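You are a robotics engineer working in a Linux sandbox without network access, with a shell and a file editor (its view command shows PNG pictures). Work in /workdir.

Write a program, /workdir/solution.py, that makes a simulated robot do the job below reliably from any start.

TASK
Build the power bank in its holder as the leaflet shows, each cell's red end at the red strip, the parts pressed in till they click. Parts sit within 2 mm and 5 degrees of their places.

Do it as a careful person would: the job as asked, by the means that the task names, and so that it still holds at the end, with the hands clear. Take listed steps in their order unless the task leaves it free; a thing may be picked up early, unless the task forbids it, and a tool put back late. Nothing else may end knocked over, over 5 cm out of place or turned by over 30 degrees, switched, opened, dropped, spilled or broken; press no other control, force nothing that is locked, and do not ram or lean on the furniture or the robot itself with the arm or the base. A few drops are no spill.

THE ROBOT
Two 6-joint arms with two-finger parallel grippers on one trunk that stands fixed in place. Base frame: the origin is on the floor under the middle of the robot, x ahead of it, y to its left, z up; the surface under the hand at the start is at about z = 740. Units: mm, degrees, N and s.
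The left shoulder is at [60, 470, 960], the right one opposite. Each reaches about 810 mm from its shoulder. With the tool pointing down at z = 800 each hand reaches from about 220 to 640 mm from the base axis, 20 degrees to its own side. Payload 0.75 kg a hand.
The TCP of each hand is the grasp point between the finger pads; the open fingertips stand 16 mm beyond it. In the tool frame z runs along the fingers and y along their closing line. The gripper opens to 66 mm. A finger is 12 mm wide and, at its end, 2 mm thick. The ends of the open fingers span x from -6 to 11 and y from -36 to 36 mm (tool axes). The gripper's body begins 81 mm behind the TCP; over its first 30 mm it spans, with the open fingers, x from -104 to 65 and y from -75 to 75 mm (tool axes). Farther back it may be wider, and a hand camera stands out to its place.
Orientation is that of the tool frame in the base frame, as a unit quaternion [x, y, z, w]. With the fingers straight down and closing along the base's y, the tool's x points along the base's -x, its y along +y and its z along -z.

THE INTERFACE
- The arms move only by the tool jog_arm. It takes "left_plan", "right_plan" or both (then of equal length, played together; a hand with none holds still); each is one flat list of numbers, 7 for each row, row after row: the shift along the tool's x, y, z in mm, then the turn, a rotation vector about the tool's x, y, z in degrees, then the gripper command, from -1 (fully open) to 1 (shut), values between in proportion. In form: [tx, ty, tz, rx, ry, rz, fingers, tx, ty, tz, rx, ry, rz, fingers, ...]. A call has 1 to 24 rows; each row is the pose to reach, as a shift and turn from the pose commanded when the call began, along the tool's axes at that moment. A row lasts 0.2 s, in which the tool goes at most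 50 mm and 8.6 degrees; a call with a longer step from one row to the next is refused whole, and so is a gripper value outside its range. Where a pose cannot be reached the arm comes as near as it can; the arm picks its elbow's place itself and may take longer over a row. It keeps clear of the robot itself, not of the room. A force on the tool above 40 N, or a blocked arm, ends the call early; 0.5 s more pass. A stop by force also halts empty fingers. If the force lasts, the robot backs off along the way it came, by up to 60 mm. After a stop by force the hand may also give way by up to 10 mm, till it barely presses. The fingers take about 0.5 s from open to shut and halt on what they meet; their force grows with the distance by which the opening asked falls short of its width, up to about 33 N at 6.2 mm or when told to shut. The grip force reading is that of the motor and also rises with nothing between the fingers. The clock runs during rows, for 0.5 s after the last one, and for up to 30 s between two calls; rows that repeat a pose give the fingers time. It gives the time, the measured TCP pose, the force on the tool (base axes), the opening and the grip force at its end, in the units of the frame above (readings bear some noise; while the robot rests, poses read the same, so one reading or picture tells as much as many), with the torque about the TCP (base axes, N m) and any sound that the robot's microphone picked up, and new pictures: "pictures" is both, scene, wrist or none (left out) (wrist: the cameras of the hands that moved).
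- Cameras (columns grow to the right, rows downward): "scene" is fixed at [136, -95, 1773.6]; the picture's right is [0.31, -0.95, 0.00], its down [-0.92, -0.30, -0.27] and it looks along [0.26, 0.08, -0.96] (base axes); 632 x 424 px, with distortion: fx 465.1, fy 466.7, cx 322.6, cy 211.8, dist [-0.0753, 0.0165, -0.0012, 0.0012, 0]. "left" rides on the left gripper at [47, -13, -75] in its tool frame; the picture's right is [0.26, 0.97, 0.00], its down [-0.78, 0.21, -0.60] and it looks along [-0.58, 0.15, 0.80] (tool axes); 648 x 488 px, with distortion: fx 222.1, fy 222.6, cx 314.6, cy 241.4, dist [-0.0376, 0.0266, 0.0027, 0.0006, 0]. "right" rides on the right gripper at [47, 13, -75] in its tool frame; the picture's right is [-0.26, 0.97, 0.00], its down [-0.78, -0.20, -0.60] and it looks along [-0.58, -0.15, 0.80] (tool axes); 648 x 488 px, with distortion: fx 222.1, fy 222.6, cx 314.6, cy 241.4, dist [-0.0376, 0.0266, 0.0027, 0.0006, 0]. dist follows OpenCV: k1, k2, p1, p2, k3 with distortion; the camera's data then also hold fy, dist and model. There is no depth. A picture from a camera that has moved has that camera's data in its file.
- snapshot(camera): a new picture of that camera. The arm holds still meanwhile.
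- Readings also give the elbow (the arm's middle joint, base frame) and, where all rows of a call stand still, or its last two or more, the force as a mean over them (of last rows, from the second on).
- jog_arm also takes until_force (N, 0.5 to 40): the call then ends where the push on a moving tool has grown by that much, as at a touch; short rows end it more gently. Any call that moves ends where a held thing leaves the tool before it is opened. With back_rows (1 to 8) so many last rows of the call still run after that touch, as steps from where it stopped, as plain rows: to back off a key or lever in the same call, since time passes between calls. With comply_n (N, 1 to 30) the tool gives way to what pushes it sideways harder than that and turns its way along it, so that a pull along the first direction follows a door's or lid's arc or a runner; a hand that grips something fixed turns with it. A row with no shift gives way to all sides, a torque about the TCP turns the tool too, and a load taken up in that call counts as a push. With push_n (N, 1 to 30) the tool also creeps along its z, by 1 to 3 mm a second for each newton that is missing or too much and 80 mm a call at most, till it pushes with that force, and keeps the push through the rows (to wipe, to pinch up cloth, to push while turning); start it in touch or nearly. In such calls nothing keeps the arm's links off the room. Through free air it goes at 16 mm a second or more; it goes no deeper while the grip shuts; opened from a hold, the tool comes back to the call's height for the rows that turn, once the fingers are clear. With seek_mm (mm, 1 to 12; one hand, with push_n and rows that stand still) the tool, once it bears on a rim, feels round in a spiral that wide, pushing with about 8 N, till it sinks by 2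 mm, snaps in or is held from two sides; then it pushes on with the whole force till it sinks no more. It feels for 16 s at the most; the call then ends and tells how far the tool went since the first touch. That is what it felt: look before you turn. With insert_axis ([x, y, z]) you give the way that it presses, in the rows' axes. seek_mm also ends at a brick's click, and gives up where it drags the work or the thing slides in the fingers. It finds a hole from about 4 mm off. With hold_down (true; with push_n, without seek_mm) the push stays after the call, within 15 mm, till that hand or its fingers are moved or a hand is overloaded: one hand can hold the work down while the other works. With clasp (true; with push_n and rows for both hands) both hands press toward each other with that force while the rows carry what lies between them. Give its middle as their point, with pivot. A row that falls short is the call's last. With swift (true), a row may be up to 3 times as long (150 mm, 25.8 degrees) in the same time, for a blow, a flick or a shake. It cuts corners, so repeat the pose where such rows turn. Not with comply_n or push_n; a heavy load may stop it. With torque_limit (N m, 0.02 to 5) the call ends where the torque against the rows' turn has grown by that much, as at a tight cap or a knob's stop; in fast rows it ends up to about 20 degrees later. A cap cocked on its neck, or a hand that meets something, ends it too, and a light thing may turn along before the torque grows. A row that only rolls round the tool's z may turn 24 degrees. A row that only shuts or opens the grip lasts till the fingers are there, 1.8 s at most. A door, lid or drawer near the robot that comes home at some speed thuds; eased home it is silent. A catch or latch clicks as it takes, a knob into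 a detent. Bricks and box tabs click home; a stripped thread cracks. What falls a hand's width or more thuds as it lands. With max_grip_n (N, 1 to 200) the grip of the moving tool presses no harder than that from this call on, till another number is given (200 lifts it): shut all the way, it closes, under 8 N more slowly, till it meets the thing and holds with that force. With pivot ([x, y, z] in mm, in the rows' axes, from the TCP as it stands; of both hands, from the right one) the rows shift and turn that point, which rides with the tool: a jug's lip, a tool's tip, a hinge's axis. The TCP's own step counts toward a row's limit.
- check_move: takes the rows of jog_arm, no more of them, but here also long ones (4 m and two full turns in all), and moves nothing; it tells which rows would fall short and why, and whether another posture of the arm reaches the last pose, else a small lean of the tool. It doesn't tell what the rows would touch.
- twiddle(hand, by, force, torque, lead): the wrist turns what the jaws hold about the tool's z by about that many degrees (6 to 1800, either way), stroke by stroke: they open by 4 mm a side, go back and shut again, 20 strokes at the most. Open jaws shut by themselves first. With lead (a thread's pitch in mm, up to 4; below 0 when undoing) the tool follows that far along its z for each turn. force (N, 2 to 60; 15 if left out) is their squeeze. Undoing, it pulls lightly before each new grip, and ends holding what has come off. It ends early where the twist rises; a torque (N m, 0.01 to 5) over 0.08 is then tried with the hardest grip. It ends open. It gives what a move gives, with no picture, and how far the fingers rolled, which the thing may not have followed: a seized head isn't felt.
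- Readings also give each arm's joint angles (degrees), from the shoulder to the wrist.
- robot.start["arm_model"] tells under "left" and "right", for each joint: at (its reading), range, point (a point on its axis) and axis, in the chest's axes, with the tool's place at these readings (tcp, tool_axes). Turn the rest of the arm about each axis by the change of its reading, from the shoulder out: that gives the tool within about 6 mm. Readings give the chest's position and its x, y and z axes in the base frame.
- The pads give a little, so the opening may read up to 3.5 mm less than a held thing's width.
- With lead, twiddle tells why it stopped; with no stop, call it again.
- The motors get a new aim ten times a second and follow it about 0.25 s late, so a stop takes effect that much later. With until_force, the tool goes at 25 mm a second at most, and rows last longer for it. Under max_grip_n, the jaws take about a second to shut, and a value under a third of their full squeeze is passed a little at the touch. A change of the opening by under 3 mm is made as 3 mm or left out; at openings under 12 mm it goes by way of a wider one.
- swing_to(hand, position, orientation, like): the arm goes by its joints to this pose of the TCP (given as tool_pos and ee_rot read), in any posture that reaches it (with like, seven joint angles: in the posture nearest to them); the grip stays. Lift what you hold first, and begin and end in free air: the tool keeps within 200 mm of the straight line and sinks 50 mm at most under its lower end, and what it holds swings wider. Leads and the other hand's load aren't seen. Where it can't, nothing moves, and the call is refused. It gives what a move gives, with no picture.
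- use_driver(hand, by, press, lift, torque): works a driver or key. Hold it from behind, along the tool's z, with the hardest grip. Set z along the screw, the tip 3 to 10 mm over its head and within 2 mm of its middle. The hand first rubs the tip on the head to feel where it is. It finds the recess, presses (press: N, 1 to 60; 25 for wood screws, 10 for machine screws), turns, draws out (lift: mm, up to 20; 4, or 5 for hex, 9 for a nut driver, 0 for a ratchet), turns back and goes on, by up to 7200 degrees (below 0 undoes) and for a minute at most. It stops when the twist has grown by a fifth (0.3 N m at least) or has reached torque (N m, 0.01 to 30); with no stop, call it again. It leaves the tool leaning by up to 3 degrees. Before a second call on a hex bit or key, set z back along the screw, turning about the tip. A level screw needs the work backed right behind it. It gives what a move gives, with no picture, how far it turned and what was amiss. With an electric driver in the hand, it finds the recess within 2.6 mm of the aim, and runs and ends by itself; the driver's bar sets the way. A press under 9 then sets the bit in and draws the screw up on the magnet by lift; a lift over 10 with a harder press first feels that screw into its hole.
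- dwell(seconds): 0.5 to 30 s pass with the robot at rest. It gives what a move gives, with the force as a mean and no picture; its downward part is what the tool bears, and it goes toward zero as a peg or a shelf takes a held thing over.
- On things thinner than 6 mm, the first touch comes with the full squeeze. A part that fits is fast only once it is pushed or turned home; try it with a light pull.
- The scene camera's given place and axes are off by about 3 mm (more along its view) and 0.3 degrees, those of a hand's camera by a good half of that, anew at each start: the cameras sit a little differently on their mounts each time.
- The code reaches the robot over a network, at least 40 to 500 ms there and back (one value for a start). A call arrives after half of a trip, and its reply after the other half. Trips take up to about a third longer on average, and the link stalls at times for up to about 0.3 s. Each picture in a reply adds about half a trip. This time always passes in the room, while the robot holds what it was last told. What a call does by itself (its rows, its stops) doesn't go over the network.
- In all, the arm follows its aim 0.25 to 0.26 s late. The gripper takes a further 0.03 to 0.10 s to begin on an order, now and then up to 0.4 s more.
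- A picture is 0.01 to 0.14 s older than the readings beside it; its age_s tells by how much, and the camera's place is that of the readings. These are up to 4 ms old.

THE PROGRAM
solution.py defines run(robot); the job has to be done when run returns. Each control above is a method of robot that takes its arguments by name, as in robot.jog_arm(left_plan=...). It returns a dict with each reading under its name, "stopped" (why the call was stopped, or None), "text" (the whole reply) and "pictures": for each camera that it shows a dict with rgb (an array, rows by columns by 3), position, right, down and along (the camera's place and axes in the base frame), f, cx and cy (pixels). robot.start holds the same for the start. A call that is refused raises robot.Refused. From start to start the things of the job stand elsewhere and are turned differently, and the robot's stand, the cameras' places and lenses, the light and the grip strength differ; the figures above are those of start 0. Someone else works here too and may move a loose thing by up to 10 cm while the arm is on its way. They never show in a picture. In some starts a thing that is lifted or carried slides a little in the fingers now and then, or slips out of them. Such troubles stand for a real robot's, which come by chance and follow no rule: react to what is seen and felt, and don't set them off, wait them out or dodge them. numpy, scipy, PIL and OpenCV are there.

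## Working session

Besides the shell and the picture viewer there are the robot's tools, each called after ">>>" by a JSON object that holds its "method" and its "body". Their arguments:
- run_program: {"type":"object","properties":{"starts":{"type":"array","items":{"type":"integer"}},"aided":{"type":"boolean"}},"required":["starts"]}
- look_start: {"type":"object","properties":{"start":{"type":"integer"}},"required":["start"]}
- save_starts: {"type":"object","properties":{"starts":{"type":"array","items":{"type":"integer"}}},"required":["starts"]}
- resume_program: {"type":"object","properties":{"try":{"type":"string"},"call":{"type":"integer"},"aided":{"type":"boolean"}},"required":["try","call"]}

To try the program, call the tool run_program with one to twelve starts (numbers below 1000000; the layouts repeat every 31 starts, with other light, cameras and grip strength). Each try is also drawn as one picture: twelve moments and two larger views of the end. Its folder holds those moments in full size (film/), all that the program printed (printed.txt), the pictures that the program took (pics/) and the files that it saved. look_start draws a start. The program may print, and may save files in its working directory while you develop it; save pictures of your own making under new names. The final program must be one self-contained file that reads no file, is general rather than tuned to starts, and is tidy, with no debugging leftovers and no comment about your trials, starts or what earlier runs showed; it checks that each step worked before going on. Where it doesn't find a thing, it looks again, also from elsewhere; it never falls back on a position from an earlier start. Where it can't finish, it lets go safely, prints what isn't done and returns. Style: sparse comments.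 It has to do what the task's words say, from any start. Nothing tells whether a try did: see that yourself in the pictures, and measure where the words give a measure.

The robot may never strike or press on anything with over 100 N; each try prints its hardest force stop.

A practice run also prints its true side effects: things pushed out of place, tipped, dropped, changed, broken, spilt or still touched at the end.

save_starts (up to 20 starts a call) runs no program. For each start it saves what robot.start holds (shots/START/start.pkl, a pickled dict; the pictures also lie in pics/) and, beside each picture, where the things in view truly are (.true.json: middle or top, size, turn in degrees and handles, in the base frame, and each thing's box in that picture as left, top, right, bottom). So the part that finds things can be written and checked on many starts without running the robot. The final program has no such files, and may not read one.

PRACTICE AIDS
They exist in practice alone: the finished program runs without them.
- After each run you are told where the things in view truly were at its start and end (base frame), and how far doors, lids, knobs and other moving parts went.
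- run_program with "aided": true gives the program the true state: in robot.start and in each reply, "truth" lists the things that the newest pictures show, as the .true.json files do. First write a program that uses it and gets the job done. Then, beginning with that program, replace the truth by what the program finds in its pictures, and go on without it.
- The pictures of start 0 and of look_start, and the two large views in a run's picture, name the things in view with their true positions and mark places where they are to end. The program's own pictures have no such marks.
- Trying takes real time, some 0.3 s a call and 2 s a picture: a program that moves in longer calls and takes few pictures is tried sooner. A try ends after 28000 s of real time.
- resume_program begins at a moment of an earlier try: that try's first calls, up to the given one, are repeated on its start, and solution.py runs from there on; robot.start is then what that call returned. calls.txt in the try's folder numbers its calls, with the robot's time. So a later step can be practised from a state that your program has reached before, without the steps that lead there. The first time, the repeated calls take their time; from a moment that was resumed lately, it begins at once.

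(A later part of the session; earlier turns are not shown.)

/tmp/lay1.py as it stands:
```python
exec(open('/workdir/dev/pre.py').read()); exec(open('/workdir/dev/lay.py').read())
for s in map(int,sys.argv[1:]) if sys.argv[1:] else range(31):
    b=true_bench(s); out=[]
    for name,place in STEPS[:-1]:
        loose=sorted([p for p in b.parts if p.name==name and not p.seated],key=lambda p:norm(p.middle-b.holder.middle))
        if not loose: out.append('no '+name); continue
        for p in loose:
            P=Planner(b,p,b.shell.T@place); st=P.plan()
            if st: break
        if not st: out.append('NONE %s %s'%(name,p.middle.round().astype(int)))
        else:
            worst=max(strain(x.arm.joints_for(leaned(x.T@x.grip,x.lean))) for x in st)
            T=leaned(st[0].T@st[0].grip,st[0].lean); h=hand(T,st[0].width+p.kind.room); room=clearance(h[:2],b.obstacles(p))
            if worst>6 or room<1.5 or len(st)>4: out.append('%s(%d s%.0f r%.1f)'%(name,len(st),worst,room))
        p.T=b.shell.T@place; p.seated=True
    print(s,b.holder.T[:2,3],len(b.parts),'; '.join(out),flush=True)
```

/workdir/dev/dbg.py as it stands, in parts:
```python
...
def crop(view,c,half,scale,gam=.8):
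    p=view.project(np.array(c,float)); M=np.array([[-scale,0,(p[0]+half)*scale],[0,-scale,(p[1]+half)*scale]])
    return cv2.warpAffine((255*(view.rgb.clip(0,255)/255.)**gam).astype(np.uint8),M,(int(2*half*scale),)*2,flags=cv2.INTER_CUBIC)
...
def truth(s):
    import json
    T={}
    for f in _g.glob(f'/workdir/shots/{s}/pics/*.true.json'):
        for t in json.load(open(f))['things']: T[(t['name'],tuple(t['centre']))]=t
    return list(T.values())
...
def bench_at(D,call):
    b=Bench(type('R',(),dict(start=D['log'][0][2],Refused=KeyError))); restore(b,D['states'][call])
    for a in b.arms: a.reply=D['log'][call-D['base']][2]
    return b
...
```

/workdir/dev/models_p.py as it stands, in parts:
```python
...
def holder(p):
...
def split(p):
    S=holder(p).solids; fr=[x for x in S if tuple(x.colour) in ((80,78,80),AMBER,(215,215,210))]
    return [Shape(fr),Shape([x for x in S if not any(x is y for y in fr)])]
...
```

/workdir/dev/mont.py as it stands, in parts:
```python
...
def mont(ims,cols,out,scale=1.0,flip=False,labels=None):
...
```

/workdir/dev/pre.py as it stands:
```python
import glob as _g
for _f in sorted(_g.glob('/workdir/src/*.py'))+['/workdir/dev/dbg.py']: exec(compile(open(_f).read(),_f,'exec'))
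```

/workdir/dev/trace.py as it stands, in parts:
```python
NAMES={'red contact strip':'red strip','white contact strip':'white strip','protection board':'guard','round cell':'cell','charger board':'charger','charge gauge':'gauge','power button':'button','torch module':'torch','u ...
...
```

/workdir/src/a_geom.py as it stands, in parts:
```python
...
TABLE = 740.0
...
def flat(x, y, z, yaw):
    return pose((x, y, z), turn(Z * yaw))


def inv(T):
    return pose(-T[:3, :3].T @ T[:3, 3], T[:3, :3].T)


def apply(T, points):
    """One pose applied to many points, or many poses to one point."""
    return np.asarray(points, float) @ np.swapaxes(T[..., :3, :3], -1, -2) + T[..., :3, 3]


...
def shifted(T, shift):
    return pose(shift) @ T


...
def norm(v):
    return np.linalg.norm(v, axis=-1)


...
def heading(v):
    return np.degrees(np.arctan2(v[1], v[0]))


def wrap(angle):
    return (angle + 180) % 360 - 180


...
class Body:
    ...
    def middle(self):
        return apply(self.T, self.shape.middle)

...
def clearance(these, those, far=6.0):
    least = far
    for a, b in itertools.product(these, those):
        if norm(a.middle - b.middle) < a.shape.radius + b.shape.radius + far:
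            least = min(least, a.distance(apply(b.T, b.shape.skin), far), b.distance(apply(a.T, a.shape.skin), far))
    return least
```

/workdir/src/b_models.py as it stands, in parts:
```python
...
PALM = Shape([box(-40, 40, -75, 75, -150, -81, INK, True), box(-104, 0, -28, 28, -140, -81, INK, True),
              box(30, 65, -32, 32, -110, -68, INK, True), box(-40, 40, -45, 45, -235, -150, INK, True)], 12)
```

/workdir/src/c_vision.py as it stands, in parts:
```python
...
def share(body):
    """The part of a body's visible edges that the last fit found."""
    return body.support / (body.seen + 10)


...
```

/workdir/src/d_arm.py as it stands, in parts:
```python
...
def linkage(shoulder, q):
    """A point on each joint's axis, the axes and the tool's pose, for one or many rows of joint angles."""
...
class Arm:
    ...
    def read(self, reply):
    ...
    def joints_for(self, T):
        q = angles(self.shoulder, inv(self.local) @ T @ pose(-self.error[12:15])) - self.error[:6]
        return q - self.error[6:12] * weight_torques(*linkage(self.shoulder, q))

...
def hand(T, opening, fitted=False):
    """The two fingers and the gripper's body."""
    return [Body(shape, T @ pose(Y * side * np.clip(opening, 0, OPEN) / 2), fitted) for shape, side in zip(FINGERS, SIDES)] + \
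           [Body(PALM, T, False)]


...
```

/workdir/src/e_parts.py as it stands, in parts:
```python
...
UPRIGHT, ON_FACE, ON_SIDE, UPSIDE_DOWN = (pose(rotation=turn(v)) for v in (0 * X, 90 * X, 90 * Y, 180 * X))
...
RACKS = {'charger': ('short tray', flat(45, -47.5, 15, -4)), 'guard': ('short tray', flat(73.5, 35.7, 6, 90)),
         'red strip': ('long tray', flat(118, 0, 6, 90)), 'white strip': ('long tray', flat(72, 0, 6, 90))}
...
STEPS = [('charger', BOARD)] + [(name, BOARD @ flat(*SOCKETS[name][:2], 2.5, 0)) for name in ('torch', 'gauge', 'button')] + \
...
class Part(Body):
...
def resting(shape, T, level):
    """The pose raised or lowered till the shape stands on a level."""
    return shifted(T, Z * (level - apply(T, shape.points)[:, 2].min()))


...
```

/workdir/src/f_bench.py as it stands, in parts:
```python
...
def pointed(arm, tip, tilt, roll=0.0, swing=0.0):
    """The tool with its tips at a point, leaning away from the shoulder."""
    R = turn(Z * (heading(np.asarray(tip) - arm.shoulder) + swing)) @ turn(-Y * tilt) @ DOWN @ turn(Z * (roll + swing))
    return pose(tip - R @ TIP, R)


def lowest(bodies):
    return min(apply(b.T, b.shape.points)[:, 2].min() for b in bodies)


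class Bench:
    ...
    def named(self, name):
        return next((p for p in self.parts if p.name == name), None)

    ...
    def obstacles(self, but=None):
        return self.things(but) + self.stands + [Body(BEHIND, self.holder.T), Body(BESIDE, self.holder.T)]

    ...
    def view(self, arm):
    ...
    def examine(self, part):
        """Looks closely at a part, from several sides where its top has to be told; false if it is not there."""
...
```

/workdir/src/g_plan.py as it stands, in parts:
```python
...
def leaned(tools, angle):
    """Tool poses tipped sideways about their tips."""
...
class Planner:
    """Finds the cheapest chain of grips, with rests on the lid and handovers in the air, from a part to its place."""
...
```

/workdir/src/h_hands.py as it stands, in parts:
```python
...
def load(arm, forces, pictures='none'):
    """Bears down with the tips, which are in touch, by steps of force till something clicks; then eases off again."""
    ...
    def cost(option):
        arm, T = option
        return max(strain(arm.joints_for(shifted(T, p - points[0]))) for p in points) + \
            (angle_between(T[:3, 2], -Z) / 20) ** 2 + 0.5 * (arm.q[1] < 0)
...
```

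```bash
cd /workdir; cat > dev/lay.py <<'EOF'
def true_bench(s):
    st=pickle.load(open(f'/workdir/shots/{s}/start.pkl','rb'))
    b=Bench(type('R',(),dict(start=st,Refused=KeyError))); Tr=truth(s)
    for t in Tr:
        n=NAMES.get(t['name']); c=np.array(t['centre'],float); y=t['yaw']
        if n=='red strip': b.holder.T=b.shell.T=flat(485 if c[0]<610 else 535, round((c[1]-250)/50)*50+15,740,0)
        if n in('red strip','guard'):
            T=flat(*c[:2],746,y+180)@inv(RACKS[n][1]); b.parts.append(Part(RACKS[n][0],T))
        if not n: continue
        R={'cell':flat(0,0,0,y+90),'charger':flat(0,0,0,y+90),'lid':flat(0,0,0,y+90),'gauge':flat(0,0,0,y+90)@ON_FACE,'torch':flat(0,0,0,y+90)@ON_SIDE,'button':flat(0,0,0,y+90)@ON_FACE}.get(n,flat(0,0,0,y))
        p=Part(n,R); p.T=shifted(R,c-p.middle)
        if p.kind.small: p.T=resting(p.shape,p.T,t['foot_top_z'][0] if t['foot_top_z'][0]>741 else TABLE)
        b.parts.append(p)
    for t in Tr:
        if t['name']=='lower shell' and norm(b.holder.T[:2,3]-t['centre'][:2])>3: print('holder?',s); b.holder.T=b.shell.T=flat(*t['centre'][:2],TABLE,0)
    return b
EOF
python /tmp/lay1.py
```

```text
0 [485. -85.] 16 
1 [535. -35.] 16 
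2 [535.  15.] 16 
3 [535. -35.] 16 NONE gauge [644 -74 745]; button(4 s1 r1.1)
4 [485.  65.] 16 
5 [485.  65.] 16 
6 [535. -35.] 16 button(2 s1 r0.6)
7 [535. -35.] 16 
8 [535. -35.] 16 
9 [485. -35.] 16 NONE cell [322  35 749]
10 [485.  15.] 16 
11 [485.  15.] 16 torch(4 s1 r1.3)
12 [485.  65.] 16 
13 [535. -35.] 16 
14 [485.  15.] 16 NONE gauge [614 -45 745]; button(4 s0 r1.1)
15 [535. -35.] 16 
16 [535. -35.] 16 
17 [485.  15.] 16 
18 [ 535. -135.] 16 
19 [535. -35.] 16 NONE gauge [624 -18 745]; button(4 s1 r1.1)
20 [485.  15.] 16 
21 [535. -35.] 16 NONE button [625  34 744]
22 [535.  15.] 16 
23 [485. -35.] 16 
24 [535.  65.] 16 gauge(4 s1 r1.1); NONE cell [417 156 749]
25 [535. 115.] 16 
26 [485.  15.] 16 
27 [535. -35.] 16 NONE button [652 -74 744]
28 [485. -35.] 16 
29 [535. -35.] 16 
30 [535.  15.] 15 NONE gauge [642  64 745]; no button
```

```bash
cd /workdir; cat > /tmp/lay2.py <<'EOF'
exec(open('/workdir/dev/pre.py').read()); exec(open('/workdir/dev/lay.py').read())
for s,name in ((3,'gauge'),(14,'gauge'),(19,'gauge'),(30,'gauge'),(21,'button'),(27,'button')):
    b=true_bench(s)
    for n,place in STEPS:
        if n==name: break
        p=b.named(n); p.T=b.shell.T@place; p.seated=True
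    part=b.named(name); around=b.obstacles(part)
    print(s,name,part.middle,'zhead %.0f'%heading(part.T[:3,2]),[('%.0f h%.0f'%(norm((part.middle-a.shoulder)[:2]),heading(part.middle-a.shoulder))) for a in b.arms],[(p.name,p.middle.round()) for p in b.parts if p is not part and not p.seated and norm(p.middle-part.middle)<70])
    P=Planner(b,part,b.shell.T@place); c0=P.cost.copy(); print('  finite picks',np.isfinite(c0[0]).sum())
    for s_,a,g in sorted(np.argwhere(np.isfinite(c0[0])).tolist(),key=lambda i:c0[0][tuple(i)])[:2]:
        T=leaned(P.poses[0,s_]@P.grips[g],P.leans[s_,a,g]); h=hand(T,P.widths[g]+9)
        print('   plan','LR'[a],g,'%.1f'%c0[0,s_,a,g],b.arms[a].joints_for(T).round(),'%.1f %.1f'%(clearance(h[:2],around,20),clearance(h[2:],around,20)))
    out=[]
    for arm,tilt,roll,swing in itertools.product(b.arms,range(20,56,3),range(0,360,15),range(-30,31,10)):
        T=pointed(arm,part.middle+Z*1.5,tilt,roll-swing,swing); q=arm.joints_for(T)
        if q[1]<69.5 and q[2]>28 and q[4]>10 and abs(q[5])<170 and abs(T[2,1])<0.35:
            w=np.ptp(apply(part.T,part.shape.points)@T[:3,1]); h=hand(T,w+6)
            out.append((min(clearance(h[:2],around,8),clearance(h[2:],around,10)-2,lowest(h[2:])-TABLE-2)-max(q[1]-64,0),arm.side,tilt,roll,swing,q.round(),round(w),'skew %.0f'%wrap(heading(T[:3,1])-heading(part.T[:3,2]))))
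    for o in sorted(out,key=lambda o:-o[0])[:2]: print('   free %.1f'%o[0],*o[1:])
EOF
python /tmp/lay2.py
```

```text
3 gauge [644.  -74.  745.4] zhead -68 ['798 h-43', '706 h34'] []
  finite picks 3
   plan R 145 5.7 [  37.   66.   44.  -15.   35. -155.] 8.7 -3.6
   plan R 144 8.0 [35. 66. 44. -7. 34. 19.] 16.8 3.8
   free 5.7 right 38 180 10 [ 32.  65.  48.  15.  30. 157.] 25 skew 22
   free 5.1 right 35 180 10 [ 32.  67.  43.  12.  37. 161.] 25 skew 22
14 gauge [614.  -45.  745.4] zhead -160 ['756 h-43', '698 h37'] []
  finite picks 8
   plan R 41 3.7 [ 42.  63.  53. -33.  28.  46.] 13.2 -5.4
   plan R 8 3.7 [ 42.  63.  53. -33.  28.  46.] 13.2 -5.4
   free 8.0 right 38 15 10 [35. 64. 50. 15. 30. -8.] 31 skew -74
   free 8.0 right 38 30 10 [35. 64. 50. 15. 30.  7.] 29 skew -87
19 gauge [624.  -18.  745.4] zhead 68 ['746 h-41', '723 h39'] []
  finite picks 0
   free -5.6 right 41 15 0 [39. 69. 41.  0. 29. 15.] 32 skew 49
   free -6.7 right 41 30 -10 [ 41.  69.  40. -15.  31.  53.] 28 skew 27
30 gauge [642.   64.  745.4] zhead -98 ['710 h-35', '790 h43'] []
  finite picks 1
   plan L 145 11.8 [-38.  67.  43.  18.  35. 135.] 10.9 -5.0
   free 4.9 left 44 0 -20 [-30.  66.  48. -36.  30.  51.] 30 skew 133
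   free 4.7 left 38 330 -10 [-33.  67.  43. -14.  33.  -9.] 24 skew 168
21 button [625.   34.  744.5] zhead -172 ['714 h-38', '757 h42'] []
  finite picks 0
   free 6.3 left 44 330 -10 [-35.  65.  50. -23.  23.   1.] 16 skew -123
   free 5.3 left 41 330 -10 [-35.  67.  46. -17.  29.  -5.] 16 skew -122
27 button [652.  -74.  744.5] zhead -40 ['804 h-43', '712 h34'] []
  finite picks 2
   plan R 62 7.1 [ 30.  66.  50.  35.  25. -47.] 5.7 1.1
   plan R 63 7.1 [ 30.  66.  50.  35.  25. -47.] 5.7 1.1
   free 3.4 right 38 180 10 [ 31.  67.  44.  14.  32. 158.] 18 skew -6
   free 2.5 right 35 180 10 [ 32.  69.  38.  11.  39. 161.] 18 skew -6
```

```bash
cd /workdir; cat > /tmp/q.py <<'EOF'
exec(open('/workdir/dev/pre.py').read())
import glob
near=[]
for d in sorted(glob.glob('runs/0*')):
    try: D=pickle.load(open(d+'/log.pkl','rb'))
    except Exception: continue
    for c,(n,k,r) in enumerate(D['log']):
        for s in ('left','right'):
            if s+'_joint angles' not in r: continue
            sg=1 if s=='left' else -1
            q=np.delete(np.array(r[s+'_joint angles'],float),2)*(-sg,1,1,-sg,1,-sg); P,_,T=linkage(np.array([60,470*sg,960.]),q)
            pts=apply(T,PALM.points); hit=any('reach' in x and s in x and 'body' in str(r[x]) for x in r)
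            k_=norm(pts[:,:2]).argmin()
            near.append((hit,norm(P[3,:2]),P[3].round(),norm(pts[k_,:2]),pts[k_].round(),PALM.points[k_],d[5:],c,q.round()))
seen=set()
for x in near:
    if x[0] and x[6] not in seen: seen.add(x[6]); print(*[round(v) if isinstance(v,float) else v for v in x])
print()
for key in (1,3):
    seen=set()
    for x in sorted([x for x in near if not x[0]],key=lambda x:x[key])[:60]:
        if x[6] not in seen and len(seen)<5: seen.add(x[6]); print(*[round(v) if isinstance(v,float) else v for v in x])
    print()
EOF
python /tmp/q.py
```

```text
Traceback (most recent call last):
  File "/tmp/q.py", line 7, in <module>
    for c,(n,k,r) in enumerate(D['log']):
                               ~^^^^^^^
TypeError: list indices must be integers or slices, not str
```

```bash
cd /workdir; sed -i "s/    for c,(n,k,r) in enumerate(D\['log'\]):/    for c,(n,k,r) in enumerate(D['log'] if isinstance(D,dict) and 'log' in D else []):/" /tmp/q.py; python /tmp/q.py
```

```text
True 194 [188.  49. 971.] 125 [122.  28. 962.] [ -40.   45. -235.] 052_start1 386 [ 76.  50.  68. -48.  73. -59.]
True 180 [160. -82. 912.] 132 [ 91. -95. 908.] [  40.  -45. -235.] 052_start6 631 [ 76.  38. 108. -52.  64. 141.]
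True 227 [ 194. -117.  980.] 161 [147. -66. 987.] [ -40.  -45. -235.] 066_start0 148 [ 69.  25. 114. -54.  44. -62.]
True 238 [229.  63. 966.] 178 [167.  61. 859.] [-104.  -28. -140.] 066_start7 976 [  72.   56.   56.  -31.   51. -116.]

False 158 [ 139.   75. 1057.] 90 [  84.   31. 1059.] [ -40.   45. -235.] 038_start7 42 [ 82.  46.  56. -42.  77. -88.]
False 172 [153. -79. 959.] 125 [ 85. -92. 953.] [  40.  -45. -235.] 052_start6 637 [ 77.  31. 108. -50.  68. 138.]
False 194 [189.  44. 947.] 136 [122.  60. 936.] [ -40.   45. -235.] 052_start1 393 [ 76.  52.  69. -39.  86. -35.]

False 158 [ 139.   75. 1057.] 90 [  84.   31. 1059.] [ -40.   45. -235.] 038_start7 42 [ 82.  46.  56. -42.  77. -88.]
False 199 [198. -21. 985.] 121 [120.  -7. 890.] [-104.  -28. -140.] 052_start1 863 [ 73.  37.  89. -27.  52. -97.]
False 172 [153. -79. 959.] 125 [ 85. -92. 953.] [  40.  -45. -235.] 052_start6 637 [ 77.  31. 108. -50.  68. 138.]
False 241 [ 241.   16. 1005.] 149 [149.  -4. 925.] [-104.   28. -140.] 066_start10 550 [-68.  38.  83.  13.  55. 109.]
```

```bash
cd /workdir; cat /tmp/v.py dev/offl.py; awk '$1>=136 && $1<=146' runs/066_start0/trace.txt | cut -c1-170
```

```text
exec(open('/workdir/dev/pre.py').read())
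# usage: v.py run call,call,... [half scale cols]   (nearest earlier picture of each call)
D=load(sys.argv[1]); base=D['base']; ims=[]; lab=[]
half=int(sys.argv[3]) if len(sys.argv)>3 else 70; sc=float(sys.argv[4]) if len(sys.argv)>4 else 3
for c in map(int,sys.argv[2].split(',')):
    while not D['log'][c-base][2].get('pictures'): c-=1
    n,k,r=D['log'][c-base]
    for side,p in r.get('pictures',{}).items():
        v=View(p,MOUNTS.get(side)); ims.append(crop(v,TIP+Z*3,half,sc) if half else cv2.resize(p['rgb'][::-1,::-1],None,fx=sc,fy=sc)); lab.append(c)
mont(ims,min(len(ims),int(sys.argv[5]) if len(sys.argv)>5 else 3),'/tmp/v.png',labels=lab)
exec(open('/workdir/dev/pre.py').read())
def offline(run, survey=True, cache=True):
    """replays the opening of a logged run"""
    D=load(run); L=[(i,r) for i,(n,k,r) in enumerate(D['log']) if i and r.get('pictures')]
    b=Bench(type('R',(),dict(start=D['log'][0][2],Refused=KeyError))); it=iter(L)
    def nxt(*a,**k):
        i,r=next(it)
        for A in b.arms: A.read(r)
        b.at=i; return next(A for A in b.arms if A.side in r['pictures'])
    first=next(int(l.split()[0]) for l in open(rundir(run)+'/trace.txt') if 'STOCK' in l)
    idx=[i for i,r in L if i<=first]
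    g=globals(); old=g['send']; g['send']=nxt
    b.look=lambda *a,**k:b.view(nxt())
    f='/tmp/cal_%s.pkl'%rundir(run).split('/')[-1]
    if cache and os.path.exists(f):
        restore(b,pickle.load(open(f,'rb')))
        for _ in idx[:-8]: nxt()
    else:
        for A in b.arms: b.find_mount(A)
        b.find_holder()
        while b.at<idx[-9]:
            A=nxt()
            if b.sight(A,[b.holder.T] if sum(s[0] is A for s in b.sightings)<3 else None): b.calibrate()
        pickle.dump(state(b),open(f,'wb'))
    g['send']=old; b.views=[b.look() for _ in range(8)]
    T={}
    for n,k,r in D['log'][:first+1]:
        for t in r.get('truth',[]):
            if t['name'] in NAMES and not any(n==NAMES[t['name']] and norm(c-t['centre'])<5 for n,c in T.values()): T[len(T)]=(NAMES[t['name']],np.array(t['centre']))
            if t['name']=='lower shell': b.off=b.holder.T[:3,3]+(0,0,22)-t['centre']
    b.truth=[(n,c+b.off) for n,c in T.values()]
    return b
def judge(b):
    miss=[(n,c.round()) for n,c in b.truth if not any(p.name==n and norm(p.middle-c)<16 for p in b.parts)]
    false=[(p.name,round(p.score,2),p.middle.round()) for p in b.parts if 'tray' not in p.name and not any(p.name==n and norm(p.middle-c)<16 for n,c in b.truth)]
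    err=[p.middle-c for p in b.parts for n,c in b.truth if p.name==n and norm(p.middle-c)<16]
    return 'off',b.off.round(1),'n',len(b.sightings),'miss',*miss,'false',*false,'trays',sum('tray' in p.name for p in b.parts),'low',*[(p.name,round(p.score,2)) for p in b.parts if p.score<.75],'err',np.abs(err).max(0).round()
if __name__=='__main__' and sys.argv[0].endswith('offl.py'):
    for d in sorted(sum([_g.glob('/workdir/runs/'+a+'*') for a in sys.argv[1:]],[])):
        t=time.time(); b=offline(d.split('/')[-1]); t1=time.time(); b.take_stock(b.views); print(d[-11:],*judge(b),'t %.0f %.0f'%(t1-t,time.time()-t1),flush=True)
136 PLAN gauge pick:r/54@0 seat:r/36@0
138  refit [ 1.6 -2.5  1.4] [-0. -0.  0.] sc 0.38 sh 0.68 [ 320.5 -114.5  779.3] z[ 1.   -0.03  0.  ] h88 true [ 322 -117  779] t90 y-82 773-784
138 SETBACK in pick the gauge is not where it was
142  look [ 0.07  0.03 -1.  ] 110
143  look [-0.33  0.08 -0.94] 125
145  look [ 0.65  0.08 -0.76] 124
145 EXAMINE gauge True [ 320.6 -112.2  777.5] z[-1.    0.02 -0.  ] h-91 true [ 322 -117  779] t90 y-82 773-784
145 PLAN gauge pick:r/36@0 rest:r/54@0 pick:r/12@0 seat:r/12@0
```

```bash
cd /workdir; cat > /tmp/ex.py <<'EOF'
exec(open('/workdir/dev/pre.py').read())
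# ex.py run name call,call,...   replays examine on the pictures of these calls
D=load(sys.argv[1]); name=sys.argv[2]; cs=list(map(int,sys.argv[3].split(','))); b=bench_at(D,cs[0]); it=iter(cs); V=[]
def look(*a,**k):
    c=next(it); bb=bench_at(D,c); r=D['log'][c-D['base']][2]; A=next(A for A in bb.arms if A.side in r['pictures']); V.append(bb.view(A)); return V[-1]
b.look=look
_r=refine
def refine(part,views,*a,**k):
    _r(part,views,*a,**k); print('  ',sys._getframe(1).f_code.co_name,part.middle.round(1),part.T[:3,2].round(1),part.T[:3,0].round(1),'%.2f %.2f'%(part.score,share(part)))
part=min((p for p in b.parts if p.name==name and not p.seated),key=lambda p:norm(p.middle-b.holder.middle))
try: print(b.examine(part))
except StopIteration: print('wants more')
print(part.middle,part.T[:3,2])
mont([crop(v,part.middle,45,4) for v in V],len(V),'/tmp/v.png')
EOF
python /tmp/ex.py 066_start0 gauge 142,143,145; sed -n '/^class Marks/,/^class Fit/p' src/c_vision.py; sed -n '/def likeness/,/def /p' src/c_vision.py
```

```text
   search [ 318.8 -113.4  777.5] [ 1. -0.  0.] [ 0.  1. -0.] 1.18 0.95
   search [ 318.8 -113.5  778.2] [ 1. -0.  0.] [ 0.  1. -0.] 1.18 0.95
   search [ 318.7 -113.5  778.7] [-1.  0. -0.] [-0. -1.  0.] 1.16 0.95
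   search [ 315.9 -113.5  777.5] [-0. -0. -1.] [-0. -1.  0.] 0.81 0.61
   find_top [ 315.9 -113.5  779. ] [0. 0. 1.] [ 0.  1. -0.] 0.13 0.32
   find_top [ 321.  -113.4  780.1] [-0. -0.  1.] [-1.  0. -0.] -0.04 0.08
   find_top [ 318.8 -113.4  777.4] [ 1. -0.  0.] [ 0.  1. -0.] 1.18 0.95
   find_top [ 318.8 -112.8  777.2] [0. 1. 0.] [-1.  0. -0.] 0.28 0.02
   find_top [ 318.7 -113.4  777.4] [-1.  0. -0.] [-0. -1.  0.] 1.16 0.95
   find_top [ 318.9 -112.6  777.6] [-0. -1. -0.] [ 1. -0. -0.] 0.28 0.02
   find_top [ 316.3 -112.6  784.9] [0. 1. 0.] [-0.  0. -1.] 0.45 0.27
   find_top [ 318.  -113.7  782.9] [-1.  0.  0.] [-0.  0. -1.] 0.67 0.42
   find_top [ 316.3 -113.9  785. ] [-0. -1.  0.] [-0. -0. -1.] 0.55 0.27
   find_top [ 318.1 -113.7  782.9] [ 1. -0. -0.] [-0. -0. -1.] 0.59 0.41
   find_top [ 321.2 -113.7  779.2] [ 0. -0. -1.] [ 0.  1. -0.] 0.68 0.48
   find_top [ 318.7 -113.4  780.1] [-0.  0. -1.] [-1.  0.  0.] 0.19 0.04
   find_top [ 319.3 -113.1  778. ] [ 1. -0. -0.] [ 0.  1. -0.] 0.76 0.77
   find_top [ 317.8 -113.5  779.9] [0. 0. 1.] [ 0.  1. -0.] 0.44 0.24
   find_top [ 318.4 -112.3  780.7] [ 0. -0.  1.] [-1.  0.  0.] -0.13 0.06
   find_top [ 319.2 -113.1  777.6] [ 1. -0. -0.] [ 0.  1. -0.] 0.76 0.77
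   find_top [ 316.9 -113.7  778. ] [ 0.  1. -0.] [-1.  0.  0.] 0.22 0.17
   find_top [ 319.1 -113.1  777.6] [-1.  0.  0.] [-0. -1.  0.] 0.91 0.73
   find_top [ 316.9 -113.7  778. ] [-0. -1.  0.] [ 1. -0. -0.] 0.16 0.14
   find_top [ 323.4 -111.8  785.6] [0. 1. 0.] [ 0.  0. -1.] 0.37 0.39
   find_top [ 323.4 -113.1  783.1] [-1.  0. -0.] [ 0.  0. -1.] 0.29 0.27
   find_top [ 323.4 -111.9  785.5] [-0. -1. -0.] [ 0.  0. -1.] 0.28 0.28
   find_top [ 323.3 -113.3  783. ] [ 1. -0.  0.] [ 0.  0. -1.] 0.30 0.34
   find_top [ 317.9 -113.5  779.9] [-0. -0. -1.] [ 0.  1. -0.] 0.86 0.42
   find_top [ 318.3 -113.8  780.6] [-0. -0. -1.] [-1.  0.  0.] 0.16 0.15
   find_top [ 320.  -112.3  778.1] [-1.  0. -0.] [-0. -1. -0.] 0.92 0.90
   find_top [ 319.2 -112.8  779.6] [-0.  0.  1.] [ 0.  1. -0.] 0.11 0.23
   find_top [ 319.9 -112.6  781.5] [-0. -0.  1.] [-1.   0.1 -0. ] -0.09 0.15
   find_top [ 320.5 -112.3  777.5] [ 1. -0.  0.] [ 0.  1. -0.] 0.69 0.79
   find_top [ 318.6 -112.3  775.1] [-0.  1.  0.] [-1. -0.  0.] 0.07 0.25
   find_top [ 320.6 -112.2  777.5] [-1.  0. -0.] [-0. -1.  0.] 0.92 0.89
   find_top [ 318.4 -111.4  775.2] [-0. -1. -0.] [ 1. -0. -0.] 0.07 0.13
   find_top [ 315.4 -113.2  786.9] [0.2 1.  0. ] [ 0.  0. -1.] 0.33 0.29
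   find_top [ 316.7 -112.7  785.4] [-1.   0.1 -0. ] [ 0.  0. -1.] 0.19 0.24
   find_top [ 315.1 -114.   786.8] [-0.1 -1.  -0. ] [ 0.  0. -1.] 0.12 0.18
   find_top [ 315.4 -112.9  785.6] [ 1.  -0.1  0. ] [ 0.  0. -1.] 0.17 0.17
   find_top [ 319.2 -112.8  779.5] [ 0. -0. -1.] [ 0.  1. -0.] 0.60 0.45
   find_top [ 319.8 -111.5  781.6] [ 0.  0. -1.] [-1.   0.1 -0. ] 0.16 0.27
True
[ 320.57 -112.23  777.45] [-1.    0.02 -0.  ]
class Marks:
    """Points on a shape with their colours, and points round its outline that should not have its main colour."""

    def __init__(self, shape, main, count, margin):
        rng, rows = np.random.default_rng(0), []
        self.colours = list(dict.fromkeys([main] + [s.colour for s in shape.solids]))
        corners = [s.points[s.hull.simplices] for s in shape.solids]
        areas = [norm(np.cross(c[:, 1] - c[:, 0], c[:, 2] - c[:, 0])) for c in corners]
        density = 6000 / sum(a.sum() for a in areas)
        for s, c, area in zip(shape.solids, corners, areas):
            i = rng.choice(len(c), int(area.sum() * density), p=area / area.sum())
            points, normals = (rng.dirichlet(np.ones(3), len(i))[..., None] * c[i]).sum(1), s.hull.equations[i, :3]
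            rows.append(np.c_[points, normals, np.full(len(i), self.colours.index(s.colour))][shape.distances(points + 0.03 * normals) > 0])
        rows = rng.permutation(np.vstack(rows))
        shares = np.bincount(rows[:, 6].astype(int)) ** 0.6
        rows = np.vstack([rows[rows[:, 6] == k][:int(count * part / shares.sum() + 0.5)] for k, part in enumerate(shares)])
        self.normals, self.colour = rows[:, 3:6], rows[:, 6].astype(int)
        half, ring = (shape.high - shape.low) / 2, []
        for (k, along), a, b in itertools.product(enumerate(np.eye(3)), SIDES, SIDES):
            n1, n2, n = a * np.roll(along, 1), b * np.roll(along, 2), int(count / 10 * half[k] ** 0.5 / (half ** 0.5).sum() + 0.8)
            ring += [np.r_[shape.middle + (n1 + n2) * (half + margin) + along * half * u, n1, n2]
                     for u in np.linspace(-1, 1, 2 * n + 1)[1::2]]
        self.ring, self.points = np.array(ring), np.vstack([rows[:, :3], np.array(ring)[:, :3]])

    def agreement(self, poses, views):
        """How well each pose agrees with the views' colours, up to 1, and how much of the shape they show."""
        count = len(self.normals)
        group = np.eye(3)[np.r_[self.colour > 0, np.full(len(self.ring), 2)]]
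        colour, hits, shown = np.r_[self.colour, np.zeros(len(self.ring), int)], *np.zeros((2, len(poses), 3))
        for view in views:
            like = np.array([view.likeness(c) for c in self.colours])
            M = (inv(view.T) @ poses).astype(np.float32)
            near = np.flatnonzero((M[:, 2, 3] > 15) & (np.abs(M[:, :2, 3]) < 1.7 * M[:, 2:3, 3]).all(1))
            for i in np.array_split(near, len(near) // 500 + 1):
                c = np.float32(self.points) @ M[i, :3, :3].swapaxes(1, 2) + M[i, None, :3, 3]
                at = view.pixels(c[..., :2] / np.maximum(c[..., 2:], 1))
                x, y = (np.clip(at[..., k] + 0.5, 0, int(view.size[k]) - 3).astype(int) for k in range(2))
                free = view.inside(at) & (c[..., 2] < view.depths[y // 4, x // 4] + group @ (4, 4, 25))
                eye = -(M[i, None, :3, 3] @ M[i, :3, :3])[:, 0]
                facing = np.maximum(eye @ self.normals.T - (self.points[:count] * self.normals).sum(1), 0)
                outline = (eye @ self.ring[:, 3:6].T > 0) != (eye @ self.ring[:, 6:].T > 0)
                weight = np.hstack([w / (w.sum(1, keepdims=True) + 1e-6) for w in (facing, outline)]) * free * view.f[0] / norm(eye)[:, None]
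                hits[i] += (weight * like[colour, y, x]) @ group
                shown[i] += weight @ group
        main, other, around = ((hits + (0, 0.014, 0.05)) / (shown + (0.12, 0.02, 0.1))).T
        return main * (0.6 + 0.5 * other) - around, shown[:, :2].sum(1)
    def likeness(self, colour):
        """How much each pixel looks like a colour, from 0 to 1."""
        if colour not in self.maps:
            (light, a, b), (own_light, own_a, own_b) = self.tones, tones(colour)
            vivid, own_vivid = np.hypot(a, b), np.hypot(own_a, own_b)
            grey = np.exp(-0.5 * (vivid / 0.16) ** 2)
            if colour == MIRROR:
                like = 1 - np.maximum(self.likeness(YELLOW), self.likeness(MINT))
            elif colour == WHITE:
                pale, reach = self.likeness(PALE), (int(60 * self.f[0] / (self.T[2, 3] - TABLE)) + 3,) * 2
                around = (cv2.blur(pale * light, reach) + 0.1 * tones(PALE)[0]) / (cv2.blur(pale, reach) + 0.1)
                bare = cv2.resize(cv2.erode(np.uint8(self.depths > 1e4), np.ones((3, 3))), tuple(self.size))
                like = grey * np.clip(np.where(bare, (light - own_light + 1) * 1.5, (light - around - 0.02) * 9), 0, 1)
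            elif own_vivid < 0.2:
                like = grey * np.exp(-0.5 * ((light - own_light) / 0.4) ** 2)
            else:
                off = np.arctan2(b * own_a - a * own_b, a * own_a + b * own_b)
                like = np.exp(-0.5 * (off / max(0.21, 0.11 / own_vivid)) ** 2) * np.clip(vivid / own_vivid * 3 - 0.6, 0, 1)
            self.maps[colour] = like.astype(np.float32)
        return self.maps[colour]

    def rays(self, pixels):
```

View /tmp/v.png

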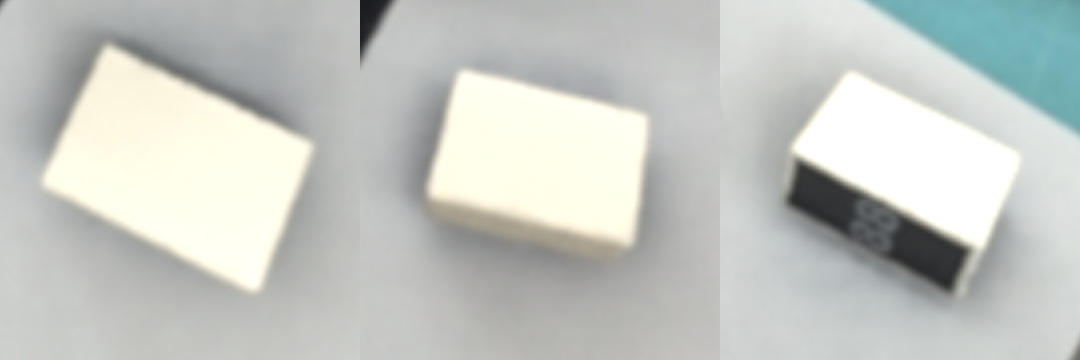

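```bash
cd /workdir; awk '$1>=117 && $1<=124' runs/066_start0/trace.txt | grep look; cs=$(awk '$1>117 && $1<=124 && /look/{printf "%s,",$1}' runs/066_start0/trace.txt); python /tmp/ex.py 066_start0 gauge ${cs%,} | awk '$(NF-1)>0.55 || !/find_top/'
```

```text
118  look [ 0.06  0.08 -0.99] 133
119  look [-0.11 -0.08 -0.99] 127
121  look [ 0.51  0.43 -0.75] 123
122  look [-0.21  0.56 -0.8 ] 127
124  look [ 0.47 -0.45 -0.76] 126
   search [ 593.7 -176.   744.5] [0.8 0.6 0. ] [-0.6  0.8 -0. ] 1.19 0.96
   search [ 593.6 -176.1  745.7] [0.8 0.6 0. ] [-0.6  0.8 -0. ] 1.18 0.95
   search [ 591.3 -178.   746.6] [ 0.  0. -1.] [ 0.6 -0.8 -0. ] 0.88 0.70
   search [ 588.9 -175.5  749.9] [-0.6  0.8 -0. ] [ 0. -0. -1.] 0.45 0.38
   find_top [ 593.6 -176.   745.2] [0.8 0.6 0. ] [-0.6  0.8 -0. ] 1.18 0.96
   find_top [ 593.4 -176.2  745.2] [-0.8 -0.6 -0. ] [ 0.6 -0.8  0. ] 0.89 0.82
   find_top [ 590.2 -175.2  753.2] [-0.6  0.8  0. ] [-0.  0. -1.] 0.57 0.23
   find_top [ 591.3 -178.   746.9] [ 0.  0. -1.] [-0.6  0.8 -0. ] 0.82 0.70
   find_top [ 593.5 -176.4  745. ] [ 0.8  0.6 -0. ] [-0.6  0.8 -0. ] 0.84 0.79
   find_top [ 593.5 -176.4  745.3] [ 0.8  0.6 -0. ] [-0.6  0.8 -0. ] 0.84 0.79
   find_top [ 593.3 -176.6  745.2] [-0.8 -0.6  0. ] [ 0.6 -0.8 -0. ] 1.13 0.90
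   find_top [ 593.2 -173.8  754.3] [ 0.6 -0.8 -0. ] [ 0.  0. -1.] 0.72 0.50
   find_top [ 596.  -174.5  746.8] [ 0.  0. -1.] [-0.6  0.8  0. ] 0.72 0.48
   find_top [ 593.6 -175.9  745.1] [0.8 0.6 0. ] [-0.6  0.8  0. ] 0.92 0.96
   find_top [ 593.4 -176.1  745.3] [0.8 0.6 0. ] [-0.6  0.8  0. ] 0.92 0.96
   find_top [ 593.6 -176.   745.3] [-0.8 -0.6 -0. ] [ 0.6 -0.8 -0. ] 0.99 0.97
   find_top [ 591.3 -177.5  747.7] [-0. -0. -1.] [-0.6  0.8 -0. ] 0.63 0.64
   find_top [ 593.3 -176.   744.6] [-0.8 -0.6  0. ] [ 0.6 -0.8  0. ] 0.81 0.86
   find_top [ 593.6 -176.3  745.1] [0.8 0.6 0. ] [-0.6  0.8 -0. ] 0.98 0.80
   find_top [ 593.4 -176.4  745.2] [-0.8 -0.6  0. ] [ 0.6 -0.8  0. ] 0.80 0.85
   find_top [ 595.1 -181.4  752.7] [-0.6  0.8  0. ] [ 0.  0. -1.] 0.65 0.26
   find_top [ 596.1 -183.   752.8] [-0.8 -0.6 -0. ] [ 0. -0. -1.] 0.56 0.43
   find_top [ 596.1 -183.   752.8] [ 0.8  0.6 -0. ] [ 0. -0. -1.] 0.57 0.39
   find_top [ 595.5 -178.6  746.7] [ 0. -0. -1.] [-0.7  0.7 -0. ] 0.58 0.30
   find_top [ 594.6 -176.5  745. ] [0.8 0.6 0. ] [-0.6  0.8  0. ] 0.99 0.96
   find_top [ 594.4 -176.3  745.2] [0.8 0.6 0. ] [-0.6  0.8  0. ] 0.99 0.96
   find_top [ 594.2 -176.4  745.3] [-0.8 -0.6 -0. ] [ 0.6 -0.8 -0. ] 0.83 0.84
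   find_top [ 589.4 -171.5  751.7] [-0.8 -0.6 -0. ] [ 0.  0. -1.] 0.66 0.61
   find_top [ 589.6 -171.3  751.7] [0.8 0.6 0. ] [ 0.  0. -1.] 0.82 0.57
True
[ 594.42 -176.31  745.25] [0.78 0.62 0.  ]
```

View /tmp/v.png

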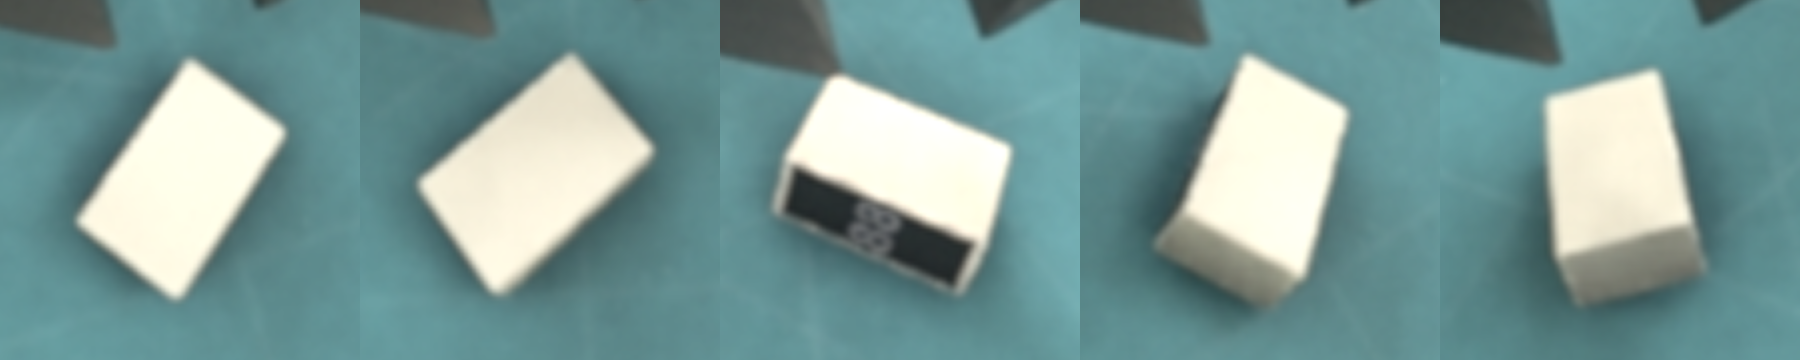

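```bash
cd /workdir; ./e <<'EOF'
sub(C,"(self.points[:count] * self.normals).sum(1), 0)","(self.points[:count] * self.normals).sum(1) - 0.22 * norm(eye)[:, None], 0)")
EOF
cs=$(awk '$1>117 && $1<=124 && /look/{printf "%s,",$1}' runs/066_start0/trace.txt); python /tmp/ex.py 066_start0 gauge ${cs%,} | awk '$(NF-1)>0.75 || !/find_top/' | tail -16; awk '$1>=164 && $1<=405' runs/066_start7/trace.txt | cut -c1-150 | grep -vE "look|bearing|picked"
```

```text
   find_top [ 593.5 -176.4  745. ] [ 0.8  0.6 -0. ] [-0.6  0.8 -0. ] 1.07 0.79
   find_top [ 593.5 -176.4  745.3] [ 0.8  0.6 -0. ] [-0.6  0.8 -0. ] 1.07 0.79
   find_top [ 593.3 -176.6  745.2] [-0.8 -0.6  0. ] [ 0.6 -0.8 -0. ] 1.13 0.90
   find_top [ 596.  -174.5  746.8] [ 0.  0. -1.] [-0.6  0.8  0. ] 0.76 0.48
   find_top [ 593.6 -175.9  745.1] [0.8 0.6 0. ] [-0.6  0.8  0. ] 0.93 0.96
   find_top [ 593.4 -176.1  745.3] [0.8 0.6 0. ] [-0.6  0.8  0. ] 0.93 0.96
   find_top [ 593.6 -176.   745.3] [-0.8 -0.6 -0. ] [ 0.6 -0.8 -0. ] 0.99 0.97
   find_top [ 593.3 -176.   744.6] [-0.8 -0.6  0. ] [ 0.6 -0.8  0. ] 1.00 0.86
   find_top [ 593.6 -176.3  745.1] [0.8 0.6 0. ] [-0.6  0.8 -0. ] 1.02 0.80
   find_top [ 593.4 -176.4  745.2] [-0.8 -0.6  0. ] [ 0.6 -0.8  0. ] 1.00 0.85
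   find_top [ 594.3 -176.5  745.2] [-0.8 -0.6 -0. ] [ 0.6 -0.8 -0. ] 1.01 0.84
   find_top [ 594.4 -176.3  745.2] [0.8 0.6 0. ] [-0.6  0.8  0. ] 1.00 0.96
   find_top [ 594.2 -176.5  745.3] [-0.8 -0.6 -0. ] [ 0.6 -0.8 -0. ] 1.01 0.85
   find_top [ 589.6 -171.3  751.7] [0.8 0.6 0. ] [ 0.  0. -1.] 0.82 0.56
True
[ 594.21 -176.45  745.32] [-0.78 -0.62 -0.  ]
164 DONE gauge
165 EXAMINE button True [ 391.9 -322.   750.5] z[-1.    0.07  0.  ] h-94 true [ 387 -321  751] t90 y-94 745-756
165 PLAN button pick:r/48@0 seat:r/42@0
168  refit [ 0.6  1.1 -0.9] [-0. -0.  1.] sc 1.23 sh 0.85 [ 392.5 -320.9  749.6] z[-1.    0.06 -0.  ] h-94 true [ 387 -321  751] t90 y-94 745-756
169  refit [-0.1 -0.1 -0.4] [-0. -0. -0.] sc 1.24 sh 0.83 [ 392.4 -321.   749.2] z[-1.    0.07 -0.  ] h-94 true [ 387 -321  751] t90 y-94 745-756
175  hold d [-0.2  0.1 -0.1] [ 0. -0.  0.] sh 0.40 op 7.2 true [ 387 -321  784] t90 y-93 778-790
175 PLAN button seat:r/42@-0
177  hold d [-0.2 -0.1 -0.1] [ 0.  0. -0.] sh 0.88 op 7.2 true [508 -97 795] t179 y-71 786-804
188  load False 1 [ 0.2 -0.  -2. ] [-5.3, -3.9, 6.0] 
189  touch [ 0.7 -0.3  0. ] ends [ 0.7 -0.3  0. ] [ 0.7 -0.3 -0. ] true [ 510 -100  768] t179 y-71 760-777
195  load False 5 [-1.1  0.2 -2.4] [4.0, 0.4, 35.6] 
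206  load False 1 [ 0.1  0.7 -0.7] [-11.1, -5.3, 7.5] 
207  touch [ 0.3 -0.3  0. ] ends [ 0.3 -0.3 -0. ] [ 0.3 -0.3  0. ] true [ 510 -100  769] t178 y-73 760-777
213  load False 5 [15.4 15.6 53.9] [-6.9, -4.8, 39.1] 
226  load False 1 [-2.  -1.4 -6.6] [-3.2, -1.0, 2.3] 
227  touch [ 9.3  5.1 22.3] ends [ 9.3  5.1 22.2] [ 9.3  5.1 22.5] true [520 -94 791] t178 y-74 783-800
238  load False 1 [-2.1 -0.7 -4.4] [-10.5, -5.7, 4.4] 
239  touch [0.  0.6 0.3] ends [0.  0.6 0.3] [0.  0.7 0.3] true [509 -99 769] t180 y-74 761-778
245  load False 5 [ 1.1  0.  -0.8] [-1.1, -3.8, 37.2] 
246 SETBACK in seat the button does not go in
249 PLAN button rest:r/48@-0 pick:r/42@0 seat:r/48@0
255 PLAN button pick:r/44@0L5 seat:r/42@0
257  refit [ 2.8 -1.  -1.8] [2. 3. 3.] sc -0.00 sh 0.04 [456.8 -72.1 775.9] z[ 0.8  -0.61  0.  ] h53 true [ 376 -141  744] t90 y-126 740-749
257 SETBACK in pick the button is not where it was
262 EXAMINE button False [456.8 -72.1 775.9] z[ 0.8  -0.61  0.  ] h53 true [ 376 -141  744] t90 y-126 740-749
264 STOCK long  0.95 [526 205 746] | short 0.84 [ 452 -257  746] | cell 0.99 [519 206 753] | cell 0.92 [535 102 750] | cell 1.01 [422 207 754] | cell 
265 EXAMINE button True [ 381.4 -140.8  744.5] z[ 0.8  -0.59 -0.  ] h54 true [ 376 -141  744] t90 y-126 740-749
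265 PLAN button pick:l/42@0 rest:l/46@0 pick:r/13@0 seat:r/12@0
268  refit [ 2.6  0.9 -3.5] [-0. -0.  1.] sc 1.20 sh 0.85 [ 384.  -139.8  741. ] z[-0.82  0.58  0.  ] h-125 true [ 376 -141  744] t90 y-126 740-749
269  refit [ 1.1 -0.2 -2.6] [ 0.  0. -1.] sc 1.27 sh 0.86 [ 385.1 -140.   738.4] z[-0.81  0.58  0.  ] h-126 true [ 376 -141  744] t90 y-126 740-749
278  hold d [-1.8  0.1 -0.8] [-0. -0.  0.] sh 0.60 op 7.4 true [ 378 -139  780] t88 y-127 775-785
278 PLAN button rest:l/46@0 pick:r/13@0 seat:r/12@0
284 PLAN button pick:r/13@0 seat:r/12@0
288  refit [ 1.3 -1.   0.5] [-1.  2.  0.] sc 1.13 sh 0.80 [414.7  10.5 781.2] z[-0. -0.  1.] h-7 true [409  10 783] t177 y-35 774-792
289  refit [ 0.2 -0.3  0.7] [-0. -0.  0.] sc 1.21 sh 0.86 [414.9  10.1 781.9] z[-0.  0.  1.] h-7 true [409  10 783] t177 y-35 774-792
293  hold d [0.1 0.1 0.1] [ 0.  0. -0.] sh 0.65 op 7.7 true [408   8 816] t179 y-36 807-824
293 PLAN button seat:r/12@-0
294  hold d [ 0.  -0.1  0. ] [ 0. -0.  0.] sh 0.81 op 7.7 true [ 510 -102  792] t179 y-59 784-801
305  load False 1 [-0.3 -1.3 -1.6] [5.0, 4.0, 6.9] 
306  touch [-0.2 -0.3  0. ] ends [-0.2 -0.3  0. ] [-0.2 -0.3 -0. ] true [ 509 -100  768] t178 y-60 760-777
312  load False 5 [-0.6 -1.3 -3.6] [4.8, 3.1, 29.8] 
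319  load False 1 [-1.1 -1.4 -3.7] [5.4, 2.6, 5.9] 
320  touch [-0.1 -0.4  0. ] ends [-0.1 -0.4  0. ] [-0.1 -0.4 -0. ] true [ 509 -100  768] t179 y-60 760-777
326  load False 5 [ 0.1 -0.1 -0.2] [5.6, 3.1, 31.1] 
336  load False 1 [ 0.1 -0.1 -0.2] [-8.2, -5.6, 5.2] 
337  touch [0.8 0.4 0. ] ends [ 0.8  0.4 -0. ] [0.7 0.4 0. ] true [511 -99 768] t179 y-60 760-777
343  load False 5 [ 0.1 -0.1 -1. ] [8.0, 5.5, 32.5] 
344 SETBACK in seat the button does not go in
347 PLAN button rest:r/13@-0 pick:l/52@0 rest:l/35@0 pick:r/49@0 seat:r/42@0
352 PLAN button pick:l/53@0 rest:l/35@0 pick:r/49@0 seat:r/42@0
355  refit [-0.2 -1.8  2. ] [-1.  1.  0.] sc 1.16 sh 0.86 [412.4   8.5 782.7] z[ 0. -0. -1.] h143 true [406   8 783] t177 y-37 774-792
356  refit [-0.  -0.5 -0.3] [0. 0. 0.] sc 1.14 sh 0.82 [412.4   8.  782.4] z[ 0.  0. -1.] h143 true [406   8 783] t177 y-37 774-792
361  hold d [ 0. -0.  0.] [-0. -0. -0.] sh 0.68 op 7.2 true [406   7 818] t178 y-37 809-826
361 PLAN button rest:l/36@-0 pick:r/49@0 seat:r/42@0
367 PLAN button pick:r/48@0 seat:r/42@0
370  refit [-0.  -0.6 -0.7] [-0. -0. -0.] sc -0.03 sh 0.00 [414.    1.3 775.9] z[ 0.14 -0.99  0.  ] h8 true [317   4 745] t90 y78 739-750
370 SETBACK in pick the button is not where it was
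374 EXAMINE button False [414.    1.3 775.9] z[ 0.14 -0.99  0.  ] h8 true [317   4 745] t90 y78 739-750
376 STOCK long  0.95 [526 205 746] | short 0.84 [ 452 -257  746] | cell 0.99 [519 206 753] | cell 0.85 [537 102 749] | cell 1.01 [422 207 754] | cell 
377 EXAMINE button True [322.3   4.3 744.5] z[-0.98  0.22 -0.  ] h-102 true [317   4 745] t90 y78 739-750
377 PLAN button pick:l/12@0 rest:l/14@0 pick:r/50@0 seat:r/42@0
381  refit [ 0.2  1.  -3.7] [0. 0. 1.] sc 1.28 sh 0.92 [322.5   5.3 740.8] z[ 0.98 -0.2   0.  ] h78 true [317   4 745] t90 y78 739-750
382  refit [-0.4  0.2  0. ] [ 0.  0. -1.] sc 1.33 sh 0.91 [322.    5.5 740.9] z[ 0.98 -0.21 -0.  ] h78 true [317   4 745] t90 y78 739-750
386  hold d [-0.1 -0.1 -0.1] [-0. -0.  0.] sh 0.48 op 7.2 true [317   3 779] t90 y79 775-784
386 PLAN button rest:l/14@-0 pick:r/50@0 seat:r/42@0
391 PLAN button pick:r/50@0 seat:r/42@0
394  refit [0.4 0.3 0.3] [0. 2. 0.] sc -0.02 sh 0.00 [404.4  10.7 778. ] z[ 1.   -0.03  0.  ] h88 true [363 -82 745] t90 y132 739-751
394 SETBACK in pick the button is not where it was
398 EXAMINE button False [404.4  10.7 778. ] z[ 1.   -0.03  0.  ] h88 true [363 -82 745] t90 y132 739-751
400 STOCK long  0.95 [526 205 746] | short 0.82 [ 452 -258  746] | cell 0.98 [520 206 754] | cell 0.99 [539 102 748] | cell 1.01 [422 207 754] | cell 
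401 EXAMINE button True [369.3 -82.6 744.5] z[ 0.74  0.68 -0.  ] h133 true [363 -82 745] t90 y132 739-751
401 PLAN button pick:r/12@0 rest:r/15@0 pick:r/51@0 seat:r/42@0
403  refit [ 1.2  0.9 -3.7] [ 0. -0. -0.] sc 1.28 sh 0.92 [370.5 -81.7 740.8] z[-0.74 -0.67 -0.  ] h-48 true [363 -82 745] t90 y132 739-751
404  refit [-0.2  0.1 -0.5] [ 0.  0. -0.] sc 1.31 sh 0.87 [370.3 -81.6 740.3] z[-0.74 -0.67  0.  ] h-48 true [363 -82 745] t90 y132 739-751
```

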